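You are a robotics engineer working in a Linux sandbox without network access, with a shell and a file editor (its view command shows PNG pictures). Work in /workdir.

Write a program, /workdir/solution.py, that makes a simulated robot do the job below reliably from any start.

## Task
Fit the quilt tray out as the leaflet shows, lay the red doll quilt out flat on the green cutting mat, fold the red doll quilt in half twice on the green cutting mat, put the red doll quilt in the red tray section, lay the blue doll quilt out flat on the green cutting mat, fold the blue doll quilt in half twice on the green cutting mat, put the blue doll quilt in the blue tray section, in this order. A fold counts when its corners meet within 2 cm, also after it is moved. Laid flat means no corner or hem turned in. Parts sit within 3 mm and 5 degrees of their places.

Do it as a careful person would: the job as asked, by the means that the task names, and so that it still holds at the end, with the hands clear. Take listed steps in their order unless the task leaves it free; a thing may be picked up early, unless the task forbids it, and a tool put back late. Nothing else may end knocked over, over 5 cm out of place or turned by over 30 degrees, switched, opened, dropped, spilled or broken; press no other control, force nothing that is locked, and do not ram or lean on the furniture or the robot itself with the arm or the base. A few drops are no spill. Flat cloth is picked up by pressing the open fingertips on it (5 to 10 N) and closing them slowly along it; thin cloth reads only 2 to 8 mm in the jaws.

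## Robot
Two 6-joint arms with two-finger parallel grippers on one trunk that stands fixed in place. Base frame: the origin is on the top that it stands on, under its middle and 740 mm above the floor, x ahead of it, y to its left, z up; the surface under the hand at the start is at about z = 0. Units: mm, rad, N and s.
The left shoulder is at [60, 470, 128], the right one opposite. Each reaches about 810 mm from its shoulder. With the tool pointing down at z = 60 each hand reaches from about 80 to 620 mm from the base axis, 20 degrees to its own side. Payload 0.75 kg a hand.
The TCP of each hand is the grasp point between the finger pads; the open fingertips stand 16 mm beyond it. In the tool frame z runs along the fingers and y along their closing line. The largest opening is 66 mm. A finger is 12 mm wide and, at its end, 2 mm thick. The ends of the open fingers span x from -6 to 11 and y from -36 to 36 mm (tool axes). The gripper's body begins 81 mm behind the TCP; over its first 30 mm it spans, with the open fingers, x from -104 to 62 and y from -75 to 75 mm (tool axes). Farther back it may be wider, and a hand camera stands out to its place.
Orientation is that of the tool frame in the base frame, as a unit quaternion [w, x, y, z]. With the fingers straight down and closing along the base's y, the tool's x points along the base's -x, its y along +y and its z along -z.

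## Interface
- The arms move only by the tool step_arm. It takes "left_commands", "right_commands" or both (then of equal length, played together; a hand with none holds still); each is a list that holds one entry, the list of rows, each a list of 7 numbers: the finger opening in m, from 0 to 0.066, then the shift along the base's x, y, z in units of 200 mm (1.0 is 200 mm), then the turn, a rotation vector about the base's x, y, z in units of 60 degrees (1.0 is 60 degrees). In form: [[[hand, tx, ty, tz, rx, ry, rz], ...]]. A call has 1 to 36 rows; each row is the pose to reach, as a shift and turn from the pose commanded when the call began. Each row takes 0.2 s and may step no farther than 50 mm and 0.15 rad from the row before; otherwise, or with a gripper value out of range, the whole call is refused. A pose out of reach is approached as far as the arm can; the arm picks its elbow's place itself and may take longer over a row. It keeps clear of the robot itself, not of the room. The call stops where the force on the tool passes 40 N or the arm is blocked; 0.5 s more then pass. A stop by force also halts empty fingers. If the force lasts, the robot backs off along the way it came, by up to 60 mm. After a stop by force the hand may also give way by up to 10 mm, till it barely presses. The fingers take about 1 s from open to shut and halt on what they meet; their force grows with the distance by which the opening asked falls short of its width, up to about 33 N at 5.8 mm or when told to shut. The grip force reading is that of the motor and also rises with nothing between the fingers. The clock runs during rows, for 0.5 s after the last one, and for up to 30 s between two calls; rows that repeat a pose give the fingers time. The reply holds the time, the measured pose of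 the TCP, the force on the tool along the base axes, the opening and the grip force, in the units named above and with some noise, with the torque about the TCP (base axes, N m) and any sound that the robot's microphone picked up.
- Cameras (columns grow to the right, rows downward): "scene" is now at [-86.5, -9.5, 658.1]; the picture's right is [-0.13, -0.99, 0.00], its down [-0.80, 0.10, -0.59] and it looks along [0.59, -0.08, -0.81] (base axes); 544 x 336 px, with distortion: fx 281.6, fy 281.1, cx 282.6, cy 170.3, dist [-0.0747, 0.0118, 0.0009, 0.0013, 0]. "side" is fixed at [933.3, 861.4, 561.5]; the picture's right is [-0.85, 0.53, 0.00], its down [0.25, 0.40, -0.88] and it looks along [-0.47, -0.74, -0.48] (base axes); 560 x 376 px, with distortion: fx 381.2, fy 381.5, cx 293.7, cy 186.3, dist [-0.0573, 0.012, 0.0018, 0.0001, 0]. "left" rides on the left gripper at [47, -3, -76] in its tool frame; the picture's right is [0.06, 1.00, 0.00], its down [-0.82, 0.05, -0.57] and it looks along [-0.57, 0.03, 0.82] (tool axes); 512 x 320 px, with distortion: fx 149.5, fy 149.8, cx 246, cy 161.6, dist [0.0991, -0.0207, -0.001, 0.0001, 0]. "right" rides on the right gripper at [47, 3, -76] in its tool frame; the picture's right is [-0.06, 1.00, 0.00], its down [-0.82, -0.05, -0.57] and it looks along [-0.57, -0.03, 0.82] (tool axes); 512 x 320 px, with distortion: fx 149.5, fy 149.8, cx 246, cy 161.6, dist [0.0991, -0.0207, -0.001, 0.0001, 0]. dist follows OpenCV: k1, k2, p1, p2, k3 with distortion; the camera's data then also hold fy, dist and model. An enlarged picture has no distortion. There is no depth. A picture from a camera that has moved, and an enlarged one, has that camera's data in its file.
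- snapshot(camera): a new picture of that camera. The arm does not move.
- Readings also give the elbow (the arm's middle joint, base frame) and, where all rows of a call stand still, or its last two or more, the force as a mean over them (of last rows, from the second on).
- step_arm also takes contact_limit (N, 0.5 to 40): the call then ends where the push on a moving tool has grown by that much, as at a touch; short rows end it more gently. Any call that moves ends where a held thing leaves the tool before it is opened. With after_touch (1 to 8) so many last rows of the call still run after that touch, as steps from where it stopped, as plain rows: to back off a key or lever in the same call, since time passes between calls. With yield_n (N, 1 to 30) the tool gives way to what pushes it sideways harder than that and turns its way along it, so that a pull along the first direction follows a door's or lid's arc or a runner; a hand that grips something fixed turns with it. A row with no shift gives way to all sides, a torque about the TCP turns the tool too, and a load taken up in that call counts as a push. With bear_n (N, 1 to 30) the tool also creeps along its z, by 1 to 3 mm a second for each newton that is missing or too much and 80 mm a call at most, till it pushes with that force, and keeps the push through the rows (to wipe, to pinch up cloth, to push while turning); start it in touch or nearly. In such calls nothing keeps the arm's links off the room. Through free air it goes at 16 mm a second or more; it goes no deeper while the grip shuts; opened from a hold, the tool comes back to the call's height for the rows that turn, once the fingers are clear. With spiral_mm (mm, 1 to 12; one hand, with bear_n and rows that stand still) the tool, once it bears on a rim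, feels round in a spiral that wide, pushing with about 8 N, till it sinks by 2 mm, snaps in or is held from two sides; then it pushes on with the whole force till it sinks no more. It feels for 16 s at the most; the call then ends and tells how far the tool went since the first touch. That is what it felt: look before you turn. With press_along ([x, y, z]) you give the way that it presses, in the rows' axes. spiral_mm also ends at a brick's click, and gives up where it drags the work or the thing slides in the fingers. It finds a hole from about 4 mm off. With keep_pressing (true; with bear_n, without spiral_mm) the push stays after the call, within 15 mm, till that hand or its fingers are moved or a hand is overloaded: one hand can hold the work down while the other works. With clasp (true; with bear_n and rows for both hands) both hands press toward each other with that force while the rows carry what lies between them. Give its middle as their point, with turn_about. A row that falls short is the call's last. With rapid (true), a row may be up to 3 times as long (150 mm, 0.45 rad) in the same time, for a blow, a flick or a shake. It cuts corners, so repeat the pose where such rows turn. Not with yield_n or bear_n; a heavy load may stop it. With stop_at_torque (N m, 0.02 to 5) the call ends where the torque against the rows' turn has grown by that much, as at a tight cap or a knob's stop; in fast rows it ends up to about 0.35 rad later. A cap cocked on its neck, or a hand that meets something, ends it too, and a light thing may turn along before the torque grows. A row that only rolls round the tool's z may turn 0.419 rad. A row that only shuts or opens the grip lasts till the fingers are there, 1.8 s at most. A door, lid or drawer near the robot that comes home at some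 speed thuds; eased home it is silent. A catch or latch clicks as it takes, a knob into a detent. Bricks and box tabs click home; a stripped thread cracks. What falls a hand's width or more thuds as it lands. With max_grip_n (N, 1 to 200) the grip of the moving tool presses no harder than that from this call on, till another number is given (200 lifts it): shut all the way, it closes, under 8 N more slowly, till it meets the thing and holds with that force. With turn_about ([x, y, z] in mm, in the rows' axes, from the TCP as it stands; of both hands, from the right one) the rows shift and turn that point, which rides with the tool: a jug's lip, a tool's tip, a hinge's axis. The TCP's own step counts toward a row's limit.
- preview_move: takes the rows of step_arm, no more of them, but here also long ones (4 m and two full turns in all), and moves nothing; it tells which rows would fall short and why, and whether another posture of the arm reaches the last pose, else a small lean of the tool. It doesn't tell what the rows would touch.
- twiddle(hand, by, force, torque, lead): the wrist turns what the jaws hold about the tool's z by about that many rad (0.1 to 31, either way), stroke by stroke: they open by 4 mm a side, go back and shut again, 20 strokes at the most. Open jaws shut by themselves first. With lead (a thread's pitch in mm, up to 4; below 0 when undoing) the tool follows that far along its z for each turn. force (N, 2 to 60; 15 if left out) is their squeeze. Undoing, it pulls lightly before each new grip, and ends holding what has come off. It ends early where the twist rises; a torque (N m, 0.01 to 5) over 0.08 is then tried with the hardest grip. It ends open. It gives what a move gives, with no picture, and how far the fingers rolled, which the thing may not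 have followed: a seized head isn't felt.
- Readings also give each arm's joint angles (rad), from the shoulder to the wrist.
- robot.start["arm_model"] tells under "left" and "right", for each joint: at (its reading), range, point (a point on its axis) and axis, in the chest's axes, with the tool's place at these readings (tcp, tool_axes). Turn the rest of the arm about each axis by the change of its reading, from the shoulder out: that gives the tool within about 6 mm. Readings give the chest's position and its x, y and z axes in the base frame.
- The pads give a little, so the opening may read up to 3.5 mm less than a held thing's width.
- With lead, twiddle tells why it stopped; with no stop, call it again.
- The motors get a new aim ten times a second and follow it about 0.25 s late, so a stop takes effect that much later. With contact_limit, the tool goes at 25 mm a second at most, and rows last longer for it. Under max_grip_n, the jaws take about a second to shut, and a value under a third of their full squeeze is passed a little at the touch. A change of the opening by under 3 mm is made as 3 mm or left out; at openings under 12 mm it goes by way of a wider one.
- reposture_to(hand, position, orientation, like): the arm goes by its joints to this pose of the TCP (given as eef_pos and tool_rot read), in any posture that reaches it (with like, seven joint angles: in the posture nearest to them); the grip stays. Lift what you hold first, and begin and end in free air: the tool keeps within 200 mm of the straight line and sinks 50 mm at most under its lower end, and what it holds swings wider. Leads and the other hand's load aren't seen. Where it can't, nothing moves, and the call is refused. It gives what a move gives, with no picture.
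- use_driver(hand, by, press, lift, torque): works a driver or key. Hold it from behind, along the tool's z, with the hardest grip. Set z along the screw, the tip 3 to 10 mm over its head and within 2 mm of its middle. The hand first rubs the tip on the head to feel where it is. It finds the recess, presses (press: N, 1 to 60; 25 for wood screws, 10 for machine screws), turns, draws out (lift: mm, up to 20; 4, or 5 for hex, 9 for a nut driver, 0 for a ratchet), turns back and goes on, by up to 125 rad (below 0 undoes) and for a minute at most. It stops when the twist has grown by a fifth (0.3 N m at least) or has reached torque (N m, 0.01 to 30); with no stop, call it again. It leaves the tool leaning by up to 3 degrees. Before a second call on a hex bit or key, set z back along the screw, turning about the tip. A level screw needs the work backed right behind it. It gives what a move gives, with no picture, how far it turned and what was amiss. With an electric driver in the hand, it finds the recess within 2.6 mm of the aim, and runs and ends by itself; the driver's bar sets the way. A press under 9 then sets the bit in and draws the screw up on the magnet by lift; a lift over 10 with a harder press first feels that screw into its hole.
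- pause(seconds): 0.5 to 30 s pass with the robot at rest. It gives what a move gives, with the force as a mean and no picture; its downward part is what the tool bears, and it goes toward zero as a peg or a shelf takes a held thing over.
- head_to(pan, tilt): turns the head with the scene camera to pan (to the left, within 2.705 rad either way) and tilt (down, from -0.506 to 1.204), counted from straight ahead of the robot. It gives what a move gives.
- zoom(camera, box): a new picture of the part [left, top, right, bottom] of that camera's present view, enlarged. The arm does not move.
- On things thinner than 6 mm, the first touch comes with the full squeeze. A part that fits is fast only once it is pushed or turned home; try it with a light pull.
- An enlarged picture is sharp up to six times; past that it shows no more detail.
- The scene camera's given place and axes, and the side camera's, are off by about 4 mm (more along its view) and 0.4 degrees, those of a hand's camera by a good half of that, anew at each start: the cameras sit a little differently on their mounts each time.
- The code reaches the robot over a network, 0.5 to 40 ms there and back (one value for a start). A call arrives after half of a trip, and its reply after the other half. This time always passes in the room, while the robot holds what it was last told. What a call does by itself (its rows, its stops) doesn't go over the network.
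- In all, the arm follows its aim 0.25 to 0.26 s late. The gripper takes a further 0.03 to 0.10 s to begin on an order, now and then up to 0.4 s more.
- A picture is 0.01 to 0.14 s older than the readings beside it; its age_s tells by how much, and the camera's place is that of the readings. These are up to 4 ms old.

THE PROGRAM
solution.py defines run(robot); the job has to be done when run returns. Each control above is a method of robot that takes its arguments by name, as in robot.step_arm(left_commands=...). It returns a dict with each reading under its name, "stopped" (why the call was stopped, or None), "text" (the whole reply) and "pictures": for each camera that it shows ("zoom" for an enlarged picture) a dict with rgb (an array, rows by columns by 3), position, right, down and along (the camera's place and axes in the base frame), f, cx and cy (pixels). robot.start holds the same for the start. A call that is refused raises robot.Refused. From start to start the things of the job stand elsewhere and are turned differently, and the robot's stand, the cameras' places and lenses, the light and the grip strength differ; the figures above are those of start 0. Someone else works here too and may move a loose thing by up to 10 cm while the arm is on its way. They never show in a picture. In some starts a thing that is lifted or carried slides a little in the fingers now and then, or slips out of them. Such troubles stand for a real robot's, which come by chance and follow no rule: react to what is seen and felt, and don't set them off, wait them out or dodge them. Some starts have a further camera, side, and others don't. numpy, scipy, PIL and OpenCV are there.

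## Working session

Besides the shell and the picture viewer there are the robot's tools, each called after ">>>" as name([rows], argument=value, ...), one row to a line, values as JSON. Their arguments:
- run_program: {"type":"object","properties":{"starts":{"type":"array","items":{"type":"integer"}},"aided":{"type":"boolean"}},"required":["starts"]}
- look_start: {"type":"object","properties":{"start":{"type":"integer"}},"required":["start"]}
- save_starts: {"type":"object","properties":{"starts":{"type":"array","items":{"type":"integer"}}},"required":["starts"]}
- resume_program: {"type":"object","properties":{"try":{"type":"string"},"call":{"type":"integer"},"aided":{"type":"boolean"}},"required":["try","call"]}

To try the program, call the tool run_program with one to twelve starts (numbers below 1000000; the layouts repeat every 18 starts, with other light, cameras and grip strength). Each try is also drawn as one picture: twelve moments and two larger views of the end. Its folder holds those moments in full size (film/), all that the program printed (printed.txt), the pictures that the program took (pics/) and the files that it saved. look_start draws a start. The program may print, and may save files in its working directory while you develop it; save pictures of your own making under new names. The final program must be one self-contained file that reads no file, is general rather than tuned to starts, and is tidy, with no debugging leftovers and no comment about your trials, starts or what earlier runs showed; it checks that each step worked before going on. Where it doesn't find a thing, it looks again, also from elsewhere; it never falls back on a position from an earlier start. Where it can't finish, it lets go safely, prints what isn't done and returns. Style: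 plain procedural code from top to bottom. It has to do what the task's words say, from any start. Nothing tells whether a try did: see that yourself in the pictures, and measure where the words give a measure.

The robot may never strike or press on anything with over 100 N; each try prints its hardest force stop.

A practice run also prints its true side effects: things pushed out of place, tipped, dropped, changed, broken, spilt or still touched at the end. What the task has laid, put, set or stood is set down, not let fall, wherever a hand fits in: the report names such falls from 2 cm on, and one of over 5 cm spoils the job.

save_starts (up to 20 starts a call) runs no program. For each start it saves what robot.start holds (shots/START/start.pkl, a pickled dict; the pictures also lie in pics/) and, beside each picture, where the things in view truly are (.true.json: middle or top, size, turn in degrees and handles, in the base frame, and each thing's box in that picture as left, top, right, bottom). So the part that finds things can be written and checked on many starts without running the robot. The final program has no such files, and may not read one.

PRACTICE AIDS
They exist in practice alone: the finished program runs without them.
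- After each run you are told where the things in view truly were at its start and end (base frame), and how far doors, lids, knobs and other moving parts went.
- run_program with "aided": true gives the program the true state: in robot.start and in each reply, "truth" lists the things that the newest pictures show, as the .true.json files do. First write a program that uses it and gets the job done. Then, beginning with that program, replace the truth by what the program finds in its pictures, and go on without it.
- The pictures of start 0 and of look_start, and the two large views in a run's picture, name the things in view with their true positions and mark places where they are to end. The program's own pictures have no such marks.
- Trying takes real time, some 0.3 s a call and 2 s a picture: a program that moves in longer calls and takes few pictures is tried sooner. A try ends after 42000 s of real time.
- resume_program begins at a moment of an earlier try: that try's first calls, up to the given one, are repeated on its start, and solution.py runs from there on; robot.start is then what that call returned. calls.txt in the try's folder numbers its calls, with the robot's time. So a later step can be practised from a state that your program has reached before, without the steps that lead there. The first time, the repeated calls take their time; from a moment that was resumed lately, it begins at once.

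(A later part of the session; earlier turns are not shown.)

```bash
cd /workdir && cat src/50_see_cloth.py src/60_flatten.py
```

```text
# ---------------------------------------------------------------- seeing the quilts

CELL, PRINT_CELL = 1.5, 0.5
SHORT_SIDE, LONG_SIDE, LAYER = 275.0, 298.0, 7.0
CORNER_PATCH, MIDDLE_PATCH = (2, 62), (-45, 45)


def table_limits():
    return state["mat"][:2] + [-290, -340], state["mat"][:2] + [420, 580]


def table_cells():
    low, high = table_limits()
    return np.stack(np.meshgrid(np.arange(low[0], high[0], CELL), np.arange(low[1], high[1], CELL), indexing="ij"), -1)


def filled(points):
    """The table's cells inside the hull of plane points."""
    mask = np.zeros(table_cells().shape[:2], np.uint8)
    corners = np.round((points - table_limits()[0]) / CELL).astype(np.int32)[:, ::-1]
    return cv2.fillConvexPoly(mask, cv2.convexHull(np.ascontiguousarray(corners)), 1) > 0


def dyes(tone):
    """Where tones are those of red fabric, of blue fabric and of the cream print on both."""
    magenta, warm, bright = np.moveaxis(tone, -1, 0)
    return {"red": (magenta > 0.65) & (warm > 0.55),
            "blue": (magenta > 0.3) & (warm < -0.05) & (bright > -1.3),
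            "cream": (magenta > 0.15) & (warm - 0.6 * bright < 0.3) & (bright > -0.5)}


def fabrics(camera):
    """The table's tones, where they may be fabric of any kind, and where surely red or blue fabric."""
    smooth = cv2.GaussianBlur(from_above(camera, *table_limits(), 0.0, CELL).astype(np.float32), (0, 0), 0.8)
    tone = tones(smooth) - camera["mat colour"]
    dyed = dyes(tone)
    covered = (tone[..., 0] > 0.27) & (tone[..., 2] > -0.9) & (abs(on_mat(table_cells())).max(-1) < MAT_HALF - 5)
    return tone, dyed.pop("cream") | dyed["red"] | dyed["blue"] | covered, dyed


def quilt_mask(camera, colour):
    """The table's cells behind a quilt; whatever looks as it did in the backdrop is left out."""
    tone, fabric, dyed = fabrics(camera)
    if "fixtures" in state:
        fabric &= ~(state["fixtures"] & (abs(tone - state["backdrop"]).max(-1) < 0.2))
    tray = extent(TRAY, state["tray"], 4)
    fabric &= ~filled(on_plane(camera["position"], tray - camera["position"]))
    fabric = ndimage.binary_opening(ndimage.binary_closing(fabric, iterations=2), iterations=3) & fabric
    dyed = {name: ndimage.binary_opening(mask & fabric, iterations=2) for name, mask in dyed.items()}
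    away = {name: ndimage.distance_transform_edt(~mask) * CELL if mask.any() else np.inf for name, mask in dyed.items()}
    own = fabric & (away[colour] <= np.minimum(np.minimum(away["red"], away["blue"]), 70))
    labels, count = ndimage.label(ndimage.binary_fill_holes(ndimage.binary_closing(own, iterations=3)))
    votes = np.bincount(labels[dyed[colour]], minlength=count + 1)
    votes[0] = votes[labels[-8]] = 0
    return (labels == np.argmax(votes)) & (votes.max() * CELL ** 2 > 1500)


def table_view():
    return zoom("scene", at_height(np.array(np.meshgrid(*np.transpose(table_limits()))).T.reshape(-1, 2), 0.0))


def note_backdrop():
    """Records what on the table looks like fabric, but is no quilt."""
    camera = table_view()
    state["backdrop"], fabric, _ = fabrics(camera)
    quilts = ndimage.binary_dilation(quilt_mask(camera, "red") | quilt_mask(camera, "blue"), iterations=3)
    state["fixtures"] = ndimage.binary_dilation(fabric & ~quilts, iterations=3) & ~quilts


def outline_of(camera, mask, thickness):
    """The outline of a slab that hides those cells: anticlockwise, in steps of 2 mm."""
    shrink = 1 - thickness / camera["position"][2]
    foot = (camera["position"][:2] - table_limits()[0]) / CELL * (1 - shrink)
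    top = cv2.warpAffine(mask.astype(np.float32), np.c_[np.eye(2) * shrink, foot[::-1]], mask.shape[::-1]) > 0.5
    slab = mask & top if (mask & top).sum() > 500 else mask
    contours, _ = cv2.findContours(slab.astype(np.uint8), cv2.RETR_EXTERNAL, cv2.CHAIN_APPROX_NONE)
    points = max(contours, key=len)[:, 0, ::-1] * CELL + table_limits()[0]
    points = ndimage.gaussian_filter1d(points, 1.0, axis=0, mode="wrap")
    points = points if cv2.contourArea(points.astype(np.float32), oriented=True) > 0 else points[::-1]
    way = np.r_[0, np.cumsum(np.linalg.norm(np.diff(points, axis=0), axis=1))]
    return np.stack([np.interp(np.arange(0, way[-1], 2.0), way, column) for column in points.T], 1)


def quilt_outline(colour, thickness=LAYER):
    """Looks for a quilt on the mat, then all over the table; gives its outline, or None."""
    park()
    view = square_around(state["mat"] + [-10, 25, 0], MAT_HALF + 45)
    camera = zoom("scene", view)
    mask = quilt_mask(camera, colour)
    if not mask.any() or (ndimage.binary_dilation(mask, iterations=3) & ~filled(view[:, :2])).any():
        camera = table_view()
        mask = quilt_mask(camera, colour)
    state["last look"] = camera, colour, mask
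    return outline_of(camera, mask, thickness) if mask.any() else None


def quilt_has_moved():
    """Whether the quilt that was last looked at shows somewhere else now; the hands may hide some of it."""
    before, colour, mask = state["last look"]
    camera = zoom("scene", square_around(table_cells()[mask].mean(0), 230))
    known = ndimage.binary_dilation(mask | fabrics(before)[2][colour] | state["fixtures"], iterations=5)
    new = ndimage.binary_opening(quilt_mask(camera, colour) & fabrics(camera)[2][colour] & ~known, iterations=2)
    return new.sum() * CELL ** 2 > 400


def line_through(points):
    """A point on the straight line that fits points, and its direction, which is theirs."""
    fit = cv2.fitLine(points.astype(np.float32), cv2.DIST_HUBER, 1.0, 0.01, 0.01)[:, 0].astype(float)
    return fit[2:], fit[:2] * np.sign(fit[:2] @ (points[-1] - points[0]))


def crossing(first, second):
    return first[0] + first[1] * np.linalg.lstsq(np.c_[first[1], -second[1]], second[0] - first[0], rcond=None)[0][0]


def four_corners(outline):
    """The corners of the four-sided figure that fits an outline, anticlockwise from the near right one."""
    middle, _, angle = cv2.minAreaRect(outline.astype(np.float32))
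    own = turned(outline - middle, -wrap(np.radians(angle), np.pi / 2))
    ends = [np.argmax(own @ way) for way in ((-1, -1), (1, -1), (1, 1), (-1, 1))]
    sides = [np.roll(outline, -start, 0)[:max((end - start) % len(outline), 12)] for start, end in loop(ends)]
    lines = [line_through(side[len(side) // 12:-(len(side) // 12)]) for side in sides]
    return np.array([crossing(lines[index - 1], lines[index]) for index in range(4)])


def side_lengths(corners):
    return np.linalg.norm(np.roll(corners, -1, 0) - corners, axis=1)


def roughness(outline, corners):
    """How far an outline and a figure's sides part at the most."""
    sides = np.vstack([np.linspace(start, end, 150) for start, end in loop(list(corners))])
    apart = np.linalg.norm(outline[:, None] - sides, axis=2)
    return max(apart.min(0).max(), apart.min(1).max())


def axes_of(corners):
    """The ways from a quilt's near edge to its far one, and from its right edge to its left one."""
    near_right, far_right, far_left, near_left = corners
    away = unit(far_right + far_left - near_right - near_left)
    return np.array([away, turned(away, np.pi / 2)])


def print_at(camera, place, axes, z, reach):
    """The fine print and stitching on a level square, which reaches from and to so far along two axes from a place."""
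    steps = np.arange(*reach, PRINT_CELL)
    places = place + np.stack(np.meshgrid(steps, steps, indexing="ij"), -1) @ axes
    light = np.log(sample(camera["rgb"][..., 1].astype(np.float32), project(camera, at_height(places, z))) + 20)
    fine = cv2.GaussianBlur(light, (0, 0), 0.7 / PRINT_CELL) - cv2.GaussianBlur(light, (0, 0), 3.0 / PRINT_CELL)
    return np.tanh(fine / 0.08)


def find_print(camera, known, guess, axes, z, reach):
    """Where the place of a known print lies now, near a guess; None if that print isn't on top there."""
    best, margin = (0.3, None), 28
    for turn in np.linspace(-0.2, 0.2, 17):
        around = print_at(camera, guess, turned(axes, turn), z, np.add(reach, (-margin, margin)))
        match = cv2.matchTemplate(around, known, cv2.TM_CCOEFF_NORMED)
        if match.max() > best[0]:
            shift = np.array(np.unravel_index(match.argmax(), match.shape)) * PRINT_CELL - margin
            best = (match.max(), guess + shift @ turned(axes, turn))
    return best[1]


def corner_view(corner, hems):
    park()
    return zoom("scene", square_around(corner + np.mean(CORNER_PATCH) * hems.sum(0), 68, 2 * LAYER))


def corner_print(corner, hems):
    """The print beside a flat quilt's corner, from which the hems run those ways."""
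    return print_at(corner_view(corner, hems), corner, hems, LAYER, CORNER_PATCH)


def corner_offset(known, lower, hems, z):
    """How far a corner with a known print lies from the one under it, along its hems; endless if it isn't seen."""
    upper = find_print(corner_view(lower, hems), known, lower, hems, z, CORNER_PATCH)
    return np.full(2, np.inf) if upper is None else hems @ (upper - lower)

# ---------------------------------------------------------------- holding cloth

BITE, INSET = 26.0, 20.0
GRIPPER_BODY = np.array([(x, y, z) for x in (-104, 62) for y in (-75, 75) for z in (-97, -140)], float)


def biting(pose, inward, opening, rise):
    """The pose whose inner fingertip is at a pose's place, and higher than the outer one by a rise."""
    lean = np.arcsin(rise / max(opening, 11 + 1.3 * rise))
    return pose + np.r_[-inward * opening / 2 * np.cos(lean), opening / 2 * np.sin(lean), 0, inward * lean]


def press_on(poses, force, check=True):
    """Brings hands down on a quilt and presses; with check, only if the quilt is still where it was seen."""
    move({hand: [raised(where(hand), max(0, 100 - where(hand)[2])), raised(pose, 100), raised(pose, 35)]
          for hand, pose in poses.items()})
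    if check and quilt_has_moved():
        return False
    move({hand: raised(pose, 9) for hand, pose in poses.items()}, step=12, rest=1)
    hold_still(poses, rows=7, bear_n=force, press_along=DOWN)
    return True


def shut_along(ways, openings):
    """Shuts the fingers through openings while the hands go through as many poses."""
    commands = {hand + "_commands": [[[width / 1000, *row[1:]] for width, row in zip(openings[1:], rows_along(hand, way))]]
                for hand, way in ways.items()}
    state["opening"].update({hand: 0.0 for hand in ways})
    if call("step_arm", **commands)["stopped"] or max(gap(hand) for hand in ways) > 18:
        hold_still(ways)


def press_open(grasps, opening, rise, force):
    """Presses the open fingertips on cloth; tells whether it was still there.

    A grasp is the pose of the shut fingers and the way into the cloth. The finger on that
    side will stay in its place; with no such way, both fingers move.
    """
    starts = {hand: biting(*grasp, opening, rise) for hand, grasp in grasps.items()}
    state["opening"].update({hand: opening for hand in grasps})
    there = press_on(starts, force)
    state["landed"] = {hand: where(hand) - starts[hand] for hand in grasps}
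    return there


def close_on(grasps, opening, rise):
    openings = np.r_[np.linspace(opening, 0, int(opening / 6) + 1), 0]
    shut_along({hand: [biting(*grasp, width, rise) + state["landed"][hand] for width in openings]
                for hand, grasp in grasps.items()}, openings)


def pinch(grasps, opening, press=5.0):
    """Picks flat cloth up; gives the hands that hold some."""
    if not press_open(grasps, opening, 0.0, press):
        return []
    close_on(grasps, opening, 0.0)
    return holding(grasps)


def holding(hands):
    return [hand for hand in hands if gap(hand) > THINNEST]


def draw_back(hands):
    move({hand: where(hand) - np.r_[60 * tool_axes(where(hand))[:, 2], 0, 0, 0] for hand in hands}, step=15)


def let_go(hands, opening=24.0):
    """Opens the fingers a little and draws them out backward."""
    grip(hands, opening, rows=2)
    draw_back(hands)


def beside(hand, tip, other):
    """A grasp pose that closes about square to the line to the other hand and keeps clear of it; or None."""
    line = bearing(other - tip)
    line = outward(hand, tip) + wrap(line - outward(hand, tip))
    choices = [(lean, twist) for lean in np.arange(0, 0.8, 0.04) for twist in np.arange(-0.75, 0.8, 0.15)]
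    for lean, twist in sorted(choices, key=lambda choice: choice[0] + 2 * abs(choice[1])):
        pose = np.r_[tip, 0, line + twist, heading(line + twist) * lean]
        bulk = ((GRIPPER_BODY @ tool_axes(pose).T)[:, :2] @ heading(line)).max()
        if wrist_distance(hand, pose) < WRIST_REACH and bulk < np.linalg.norm(other - tip) / 2 - 12:
            return pose
    return None


def hem_grasps(left, right, inward):
    """The two hands' grasps at the ends of a hem, or None where they can't get there."""
    along = unit(left - right)
    tips = {"left": left - INSET * along + BITE * inward, "right": right + INSET * along + BITE * inward}
    grasps = {}
    for hand, other in zip(HANDS, HANDS[::-1]):
        pose = beside(hand, tips[hand], tips[other])
        if pose is None:
            return None
        closing = heading(pose[3] + np.pi / 2)
        grasps[hand] = pose, closing * np.sign(closing @ inward)
    return grasps


def facing(left, right, height, tilt=0.0):
    """The poses of hands that hold a hem between two points; tilt leans them away from the robot."""
    line, poses = bearing(left - right), {}
    inward = np.clip((245 - np.linalg.norm(left - right)) / 230, 0, 0.75)
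    for hand, tip, yaw in (("left", left, line - np.pi), ("right", right, line)):
        poses[hand] = np.r_[tip, height, yaw, heading(yaw) * inward + tilt * heading(line - np.pi / 2)]
    return poses


def carry(stations, **options):
    return move({hand: [poses[hand] for poses in stations] for hand in HANDS}, **options)


def span():
    return np.linalg.norm(where("left")[:3] - where("right")[:3])


# ---------------------------------------------------------------- laying a quilt out flat

def stretch():
    """Takes the hands apart until the hem between them is straight."""
    widest = LONG_SIDE - 2 * INSET
    while span() < widest - 6:
        before, along = span(), np.r_[unit(where("left")[:3] - where("right")[:3]), 0, 0, 0]
        stride = min(10, (widest - before) / 2)
        stopped = move({hand: where(hand) + SIDE[hand] * stride * along for hand in HANDS}, step=5)
        if stopped or span() - before < 0.9 * stride:
            move({hand: where(hand) - SIDE[hand] * 6 * along for hand in HANDS}, step=5)
            return


def lift_hem(held):
    """Tells whether both hands lift a hem; where only one does, it lays the quilt down again."""
    move({hand: raised(where(hand), 70) for hand in HANDS}, step=20)
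    empty = [hand for hand in HANDS if hand not in holding(held)]
    if empty:
        let_go(empty, WIDE_OPEN)
        park(empty)
    if len(empty) == 1:
        draw_out(HANDS[1 - HANDS.index(empty[0])])
    return not empty


def lay_by_hem(grasps):
    """Hangs a quilt from both hands and draws it out on the mat toward the robot."""
    if not lift_hem(pinch(grasps, BITE + 12)):
        return
    mat_x, middle = state["mat"][0], state["mat"][1] + 28

    def station(x, z, tilt=0.4):
        return facing(np.array([x, middle + width / 2]), np.array([x, middle - width / 2]), z, tilt)

    width = min(span(), LONG_SIDE - 2 * INSET)
    carry([station(mat_x + 50, 250, 0.2), station(mat_x + 110, 330)])
    stretch()
    width = min(span(), LONG_SIDE - 2 * INSET)
    far = mat_x + 165
    if width > SHORT_SIDE - 2 * INSET - 14:
        depth = SHORT_SIDE if width > (SHORT_SIDE + LONG_SIDE) / 2 - 2 * INSET else LONG_SIDE
        drop, near = depth - BITE - 2, mat_x - 162 + BITE
        carry([station(far, drop + 25)], rest=3)
        way = [(far, drop + 18), (far - 40, drop - 8), (far - 110, drop - 30)]
    else:
        drop, near = SHORT_SIDE - BITE, mat_x - MAT_HALF
        carry([station(far, 350)], rest=3)
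        way = [(far - 55, drop), (far - 130, drop - 30)]
    way += [(far + share * (near - far), z) for share, z in ((0.63, 0.72 * drop), (0.85, 0.4 * drop), (0.96, 30), (1, 12))]
    carry([station(x, z) for x, z in way], step=25, rest=1)
    state["let go at"] = np.array([near, middle])
    let_go(HANDS)


def draw_out(hand):
    """Hangs a quilt from one hand and draws it out slantwise, so that a corner trails."""
    far, near = ((110, -45), (-190, 240)) if hand == "left" else ((110, 70), (-190, -60))
    far, near = state["mat"][:2] + far, state["mat"][:2] + near
    yaw = where(hand)[3] + outward(hand, far) - outward(hand, where(hand))
    lifted = reaching(hand, at_height(where(hand), max(where(hand)[2], 240)), where(hand)[3])
    move({hand: [lifted, reaching(hand, at_height(far, 395), yaw, 0.5, reach=FULL_REACH)]}, rest=3)
    way = ((0.1, 350), (0.3, 290), (0.6, 200), (0.85, 100), (0.96, 35), (1, 14))
    move({hand: [reaching(hand, at_height(far + share * (near - far), z), yaw, 0.45, reach=FULL_REACH)
                 for share, z in way]}, step=28, rest=1)
    state["let go at"] = near
    let_go([hand], 40.0)


def outline_tips(outline):
    """The outline's sharp outer corners: their indices, and for every point how square it turns there."""
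    before, after = outline - np.roll(outline, 14, 0), np.roll(outline, -14, 0) - outline
    turn = wrap(np.arctan2(*after.T[::-1]) - np.arctan2(*before.T[::-1]))
    tips = np.flatnonzero((turn > 0.7) & (turn == ndimage.maximum_filter1d(turn, 25, mode="wrap")))
    return tips, np.exp(-((turn - 1.5) / 0.5) ** 2)


def hem_end(outline, tips, start, way):
    """Where the outline, followed from a tip, meets the next tip or stops being about straight."""
    order = (start + way * np.arange(min(len(outline) // 2, 175))) % len(outline)
    points, end = outline[order], start
    for count in range(15, len(order)):
        normal = turned(unit(points[count] - points[2]), np.pi / 2)
        if abs((points[2:count] - points[2]) @ normal).max() < 4 + 0.09 * count:
            end = order[count]
            if end in tips:
                break
    return end


def freshness(point):
    """Low near the places where the quilt was last held or where a grasp has come to nothing."""
    tried = sum(np.exp(-(np.linalg.norm(point - place) / 40) ** 2) for place in state["tried"])
    return np.linalg.norm(point - state.get("let go at", point)) / 300 - 0.6 * tried


def best_hem(outline):
    """The grasps for the likeliest hem that runs from a true corner, roughly across the robot; or None."""
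    tips, square = outline_tips(outline)
    best = (-np.inf, None)
    for tip in tips[square[tips] > 0.3]:
        for way in (1, -1):
            end = hem_end(outline, tips, tip, way)
            chord = (outline[end] - outline[tip]) * way
            length = np.linalg.norm(chord)
            if not 150 < length < LONG_SIDE + 20 or abs(chord[1]) < 0.55 * length:
                continue
            left, right = sorted((outline[tip], outline[end]), key=lambda point: -point[1])
            grasps = hem_grasps(left, right, turned(unit(chord), np.pi / 2))
            score = length / 200 + 0.5 * (square[tip] + square[end]) + 2 * freshness((left + right) / 2)
            if grasps and score > best[0]:
                best = (score, grasps)
    return best[1]


def lay_by_corner(outline):
    """Picks a quilt up by its likeliest corner and draws it out."""
    tips, square = outline_tips(outline)
    choices = []
    for index in [*tips, *range(0, len(outline), 25)]:
        around = outline[(index + np.array([-14, 14])) % len(outline)]
        point = outline[index] + 28 * turned(unit(around[1] - around[0]), np.pi / 2)
        for hand in HANDS:
            pose = reaching(hand, at_height(point, 0), outward(hand, point))
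            score = square[index] + freshness(point) - np.hypot(*pose[4:]) + 0.3 * SIDE[hand] - point[0] / 600
            choices.append((score, hand, pose))
    _, hand, pose = max(choices, key=lambda choice: choice[0])
    state["tried"].append(pose[:2])
    if pinch({hand: (pose, np.zeros(2))}, 48.0, press=6.0):
        move({hand: raised(where(hand), 70)}, step=20)
    if holding([hand]):
        draw_out(hand)
    else:
        let_go([hand], WIDE_OPEN)


def flat_corners(outline):
    """The corners of a quilt that lies flat and all on the mat, or None."""
    corners = four_corners(outline)
    sides = np.sort(side_lengths(corners).reshape(2, 2).min(0))
    flat = sides[0] > SHORT_SIDE - 7 and sides[1] > LONG_SIDE - 8 and roughness(outline, corners) < 9
    return corners if flat and abs(on_mat(corners)).max() < MAT_HALF - 2 else None


def tray_dyes(cells, z):
    """Where fabric shows on a level grid of points in the tray's axes."""
    points = placed(state["tray"], at_height(cells, z))
    camera = zoom("scene", points.reshape(-1, 3))
    smooth = cv2.GaussianBlur(camera["rgb"].astype(np.float32), (0, 0), 0.8)
    return dyes(tones(sample(smooth, project(camera, points))) - camera["mat colour"])


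def quilt_at_tray(colour):
    """A point on a quilt in or behind the tray, with room for the fingers; or None."""
    park()
    find_tray()
    cells = np.stack(np.mgrid[-210:280:2.0, -320:100:2.0], -1)
    seen, (along, across) = tray_dyes(cells, 30.0), np.moveaxis(cells, -1, 0)
    printed = ndimage.binary_opening(seen["cream"] & ~seen["blue"] & (abs(along - 12) > 48))
    printed &= ndimage.binary_dilation(seen[colour], iterations=3)
    free = (abs(abs(along) - 105) < 45) & (abs(across) < 55) | (across < -150) | (along > 245)
    density = ndimage.gaussian_filter(printed.astype(float), 12) * free
    if density.max() < 0.012:
        return None
    return placed(state["tray"], at_height(cells.reshape(-1, 2)[np.argmax(density)], 55.0))


def fetch_from_tray(colour):
    """Takes a quilt that lies in or behind the tray back to the mat; tells whether one was seen there."""
    point = quilt_at_tray(colour)
    if point is None:
        return False
    state["opening"]["right"] = 48.0
    press_on({"right": reaching("right", point, outward("right", point))}, 6.0, check=False)
    hold_still(["right"], rows=20, bear_n=6.0, press_along=DOWN)
    shut_along({"right": [where("right")] * 9}, np.linspace(48, 0, 9))
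    move({"right": reaching("right", at_height(where("right"), 390), where("right")[3], reach=FULL_REACH)}, step=20)
    if holding(["right"]):
        draw_out("right")
    else:
        grip(["right"], WIDE_OPEN)
    return True


def seek_quilt(colour):
    """A quilt's outline on the table; where it isn't seen, it is sought at the tray and with the head turned."""
    outline = quilt_outline(colour)
    for _ in range(3):
        if outline is None and fetch_from_tray(colour):
            outline = quilt_outline(colour)
    pan, tilt = state["readings"]["head pan, tilt"]
    for turn in (0.3, -0.3):
        if outline is None:
            turn_head(pan + turn, tilt)
            outline = quilt_outline(colour)
            turn_head(pan, tilt)
    if outline is None:
        raise Unfinished(f"the {colour} quilt was not found")
    return outline


def lay_flat(colour):
    """Lays a quilt out flat on the mat; gives its corners."""
    state["tried"] = []
    for _ in range(30):
        outline = seek_quilt(colour)
        corners = flat_corners(outline)
        if corners is not None:
            return corners
        grasps = best_hem(outline)
        if grasps:
            lay_by_hem(grasps)
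        else:
            lay_by_corner(outline)
    raise Unfinished(f"the {colour} quilt could not be laid flat")
```

```bash
cd /workdir && awk '$1+0>770 && $1+0<860' runs/056_start48/log.txt | cut -c1-260 | head -60; head -c 600 runs/056_start48/log.txt; cat exp/dev.py
```

```text
[1 4s]   move left (250.0 490.0 200.0 | 0.0 0.0 0.0) err (-0.1 1.0 8.0 | 0.3 0.5 -1.3) F [3.6, 0.7, 2.0] gap 66.1 
[1 4s]   move right (250.0 -490.0 200.0 | 0.0 0.0 0.0) err (-0.4 -0.3 4.1 | 0.2 0.5 0.0) F [4.8, -0.6, 1.4] gap 66.1 
[2 4s]   pic 0 scene
[3 4s]   pic 1 scene
[4 7s]   move left (329.0 121.5 150.0 | -28.6 0.0 -0.0) err (-1.1 1.1 -9.1 | -0.2 -0.6 1.2) F [-5.6, 8.0, -3.5] gap 66.1 
[5 7s]   pic 2 left
[6 10s]   move left (239.0 131.5 120.0 | 22.9 0.0 -0.0) err (0.5 0.0 4.7 | 0.1 0.9 0.9) F [3.9, -8.1, 0.6] gap 66.1 
[7 10s]   pic 3 left
[8 12s]   move left (269.0 41.5 110.0 | -17.2
# ---- dev hooks
import time, pickle
np.set_printoptions(precision=1,suppress=True,linewidth=200)
LOG=[]; CAMS=[]
def log(*a):
    with open('log.txt','a') as f: print('[%d %.0fs]'%(len(LOG),state['readings']['t']),*a,file=f)
def fmt(p): return '(%.1f %.1f %.1f | %.1f %.1f %.1f)'%(*p[:3],*np.degrees(p[3:]))
_call=call
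def call(name,**kw):
    t=time.time(); r=_call(name,**kw)
    LOG.append(dict(name=name,kw=kw,wall=time.time()-t,r={k:v for k,v in r.items() if k!='pictures'}))
    return r
_move=move
def move(ways,**kw):
    r=_move(ways,**kw)
    for h,w in ways.items():
        g=np.atleast_2d(w)[-1]; log('  move',h,fmt(g),'err',fmt(where(h)-g),'F',state['readings'][h+'_wrist_force'],'gap',gap(h),(r or '')[:90])
    return r
_hold=hold_still
def hold_still(hands,rows=1,**kw):
    r=_hold(hands,rows,**kw)
    for h in hands: log('  hold',h,kw,fmt(where(h)),'F',state['readings'][h+'_wrist_force'],'gap',gap(h),state['readings'][h+'_gripper_force'],(r or '')[:90])
    return r
def _keep(name,c):
    CAMS.append(dict(n=len(LOG),name=name,cam={k:v for k,v in c.items() if k!='rgb'},tools={h:true_tool(h) for h in HANDS},gap={h:gap(h) for h in HANDS},mat=state.get('mat'),truth=state['readings'].get('truth'),tag=state.get('tag')))
    log('  pic',len(CAMS)-1,name)
    return c
_snap,_zoom=snapshot,zoom
def snapshot(name): return _keep(name,_snap(name))
def zoom(name,points): return _keep(name,_zoom(name,points))
_corr=corrected
def corrected(name,camera): return camera if name=='side' else _corr(name,camera)
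def side(points):
    if 'side' in state['robot'].start['pictures']:
        state['mounts']['side']=(state['robot'].start['pictures']['side'],None,None)
        v=state['mounts']['side'][0]; px=project(v,points); lo=np.clip(px.min(0),0,[500,330]); hi=np.clip(px.max(0),lo+40,[560,376])
        return _keep('side',call('zoom',camera='side',box=[int(x) for x in (*lo,*hi)])['pictures']['zoom'])
def truth(name): return [t for t in state['readings'].get('truth',[]) if t['name']==name]
def dump():
    pickle.dump(dict(log=LOG,cams=CAMS,state={k:v for k,v in state.items() if k not in('robot','readings','mounts')}),open('log.pkl','wb'))
def variant(n): return int(round(state['robot'].start['pictures']['scene']['f']*10))%n
def guarded(fn):
    def run(robot):
        import traceback
        w=time.time(); begin(robot)
        try: fn()
        except Exception: log(traceback.format_exc()); print(traceback.format_exc()[-300:])
        dump(); print('wall %.0f sim %.0f'%(time.time()-w,state['readings']['t']))
    return run
def ffmt(f): return 'None' if f is None else '[%.1f %.1f %.1f | yaw %.1f tilt %.1f %.1f]'%(*f[:3,3],np.degrees(yaw_of(f)),*np.degrees(f[2,:2]))
_settle=settle
def settle(goals,**kw):
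    n=len(LOG); _settle(goals,**kw)
    for h,g in goals.items(): log('  settle',h,len(LOG)-n,'calls',fmt(g),'err',fmt(where(h)-g))
_fit=fit_edges
def fit_edges(cams,shape,frame,*a,**kw):
    f,q=_fit(cams,shape,frame,*a,**kw)
    if q>0.3: log('    fit r%.0f'%shape['radius'],'q %.2f'%q,ffmt(f),'moved',fmt(twist_between(frame,f)))
    return f,q
def traced(name):
    fn=globals()[name]
    def g(*a,**kw):
        log(name,'...',*[x['name'] if isinstance(x,dict) and 'name' in x else x for x in a if isinstance(x,(str,float,int)) or (isinstance(x,dict) and 'name' in x)])
        r=fn(*a,**kw)
        log(name,'->',*[(ffmt(x) if getattr(x,'shape',0)==(4,4) else str(x)[:200] if not isinstance(x,(dict,list)) else type(x).__name__) for x in (r if isinstance(r,tuple) else (r,))]); return r
    globals()[name]=g
for _n in ('find_part','take','line_up','push_home','part_at_seat','fit_part','part_in_hand','seat_error'): traced(_n)
def start_number():
    p=state['robot'].start['pictures']
    return {(281.6, 149.5): 0, (288.4, 149.5): 1, (272.3, 149.5): 2, (240.3, 149.5): 3, (292.6, 149.5): 4, (297.2, 149.5): 5, (305.5, 149.5): 6, (259.3, 149.5): 7, (284.0, 149.5): 8, (282.7, 149.5): 9, (308.4, 149.5): 10, (276.9, 149.5): 11, (253.9, 149.5): 12, (288.3, 149.5): 13, (265.3, 149.5): 14, (262.9, 149.5): 15, (299.9, 149.5): 16, (242.8, 149.5): 17}.get((round(p['scene']['f'],2),round(p['left']['f'],2)),-1)
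```

```bash
cd /workdir && grep -n "clamp_open_end" runs/056_start48/log.txt; grep -n -A26 ">> clamp_open_end" runs/056_start48/log.txt | tail -30 | cut -c1-230; echo; grep -h -B8 "<< clamp_open_end" runs/05[0-6]_start*/log.txt | grep -E "move right|hold right|<< clamp" | grep -o "gap [0-9.]*\|<< clamp.*" | tr '\n' ' ' | cut -c1-1500
```

```text
999:[348 570s] >> clamp_open_end
1011:[358 590s] << clamp_open_end True
1275:[486 800s] >> clamp_open_end
1290:[499 823s] << clamp_open_end False
1024-[367 603s]   pic 144 side
1025-[368 604s]   hold right {} (281.0 -387.3 26.6 | 0.9 -0.5 31.2) F [-3.4, 7.3, 20.9] gap 43.0 0.0 
--
1275:[486 800s] >> clamp_open_end
1276-[487 804s]   move right (312.1 27.3 59.3 | -3.8 3.9 58.9) err (-2.6 -3.5 -10.7 | 0.1 -0.2 -1.2) F [-0.2, 1.1, 2.2] gap 65.8 
1277-[488 805s]   move right (312.1 27.3 33.3 | -3.8 3.9 58.9) err (2.0 -0.8 -2.4 | -0.8 0.4 -0.3) F [-3.4, -4.5, 3.7] gap 65.8 
1278-[489 807s]   hold right {'bear_n': 1.5, 'press_along': [0, 0, -1]} (314.9 27.4 30.8 | -4.7 4.4 58.8) F [-2.7, -4.8, 3.7] gap 65.8 0.0 
1279-[490 810s]   move right (318.4 81.0 30.8 | -4.7 4.4 58.8) err (5.8 -3.0 -0.1 | 0.0 0.2 0.3) F [-2.6, -9.1, 5.9] gap 65.5 
1280-[491 810s]   pic 183 scene
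1281-[491 810s] TRUE blue clin pack at [263.  33.] order [1 2 3 0] d [[-1, -8], [-4, -5], [-7, -2]] z [ 3.  7. 13. 29.] top 54.0 SPREAD 8
1282-[493 814s]   hold right {} (314.4 68.9 13.8 | -4.1 3.3 49.5) F [1.7, 5.4, 0.7] gap 18.5 30.9 
1283-[494 814s]   pic 184 scene
1284-[494 814s] TRUE blue clshut pack at [265.  33.] order [1 2 3 0] d [[-3, -9], [-4, -7], [-13, -3]] z [ 3.  9. 25. 31.] top 52.0 SPREAD 13
1285-[495 814s]   pic 185 side
1286-[496 815s]   hold right {} (316.1 70.6 22.1 | -3.8 3.9 50.3) F [1.8, 3.0, 2.0] gap 45.1 0.0 
1287-[497 817s]   move right (312.5 24.5 60.3 | -3.8 3.9 50.3) err (0.7 -6.1 -16.4 | -0.2 -0.7 -1.7) F [4.6, 6.7, -5.1] gap 45.8 
1288-[498 818s]   move left (315.8 109.6 77.4 | -93.8 -1.4 -20.3) err (2.9 1.1 -1.2 | 0.3 0.3 0.3) F [-0.6, -0.1, -6.0] gap 39.5 
1289-[499 823s]   move left (250.0 490.0 200.0 | 0.0 0.0 0.0) err (0.5 -3.1 5.8 | -0.5 0.6 0.6) F [-0.4, -0.5, -4.1] gap 39.5 
1290-[499 823s] << clamp_open_end False
1291-[499 823s] << put_away False
1292-[499 823s] TRUE blue stowed pack at [254.  29.] order [1 2 3 0] d [[-8, -7], [-5, -4], [-5, -1]] z [ 3. 12. 18. 23.] top 31.0 SPREAD 11
1293-[499 823s] >> lay_flat
1294-[500 828s]   move right (250.0 -490.0 200.0 | 0.0 0.0 0.0) err (1.7 4.0 8.2 | 0.4 -0.4 1.4) F [-3.2, 0.2, -4.7] gap 45.8 
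1295-[501 828s]   pic 186 scene
1296-[501 828s] TRUE blue put_away pack at [254.  29.] order [1 2 3 0] d [[-8, -7], [-5, -4], [-5, -1]] z [ 3. 12. 18. 23.] top 31.0 SPREAD 11
1297-[501 828s] SEEN [[249, 23], [390, 24], [400, 172], [249, 177]] [141. 148. 151. 154.] rough 8
1298-[501 828s] >> lay_by_corner
1299-[502 831s]   move left (272.2 153.7 35.0 | -56.1 0.0 0.0) err (-1.8 2.2 -2.4 | -0.3 -0.2 0.5) F [0.8, -0.3, 3.5] gap 47.6 
1300-[502 831s] >> quilt_has_moved
1301-[503 831s]   pic 187 scene

gap 65.5 << clamp_open_end True gap 65.4 << clamp_open_end True gap 65.5 << clamp_open_end True gap 18.5 gap 45.1 gap 45.8 << clamp_open_end False gap 65.7 << clamp_open_end True gap 65.5 << clamp_open_end True gap 65.7 << clamp_open_end True gap 65.3 << clamp_open_end True gap 65.4 << clamp_open_end True gap 65.7 << clamp_open_end True gap 65.6 << clamp_open_end True gap 65.6 << clamp_open_end True gap 65.8 << clamp_open_end True gap 65.8 << clamp_open_end True gap 65.8 << clamp_open_end True gap 65.8 << clamp_open_end True gap 65.6 << clamp_open_end True gap 65.6 << clamp_open_end True 
```

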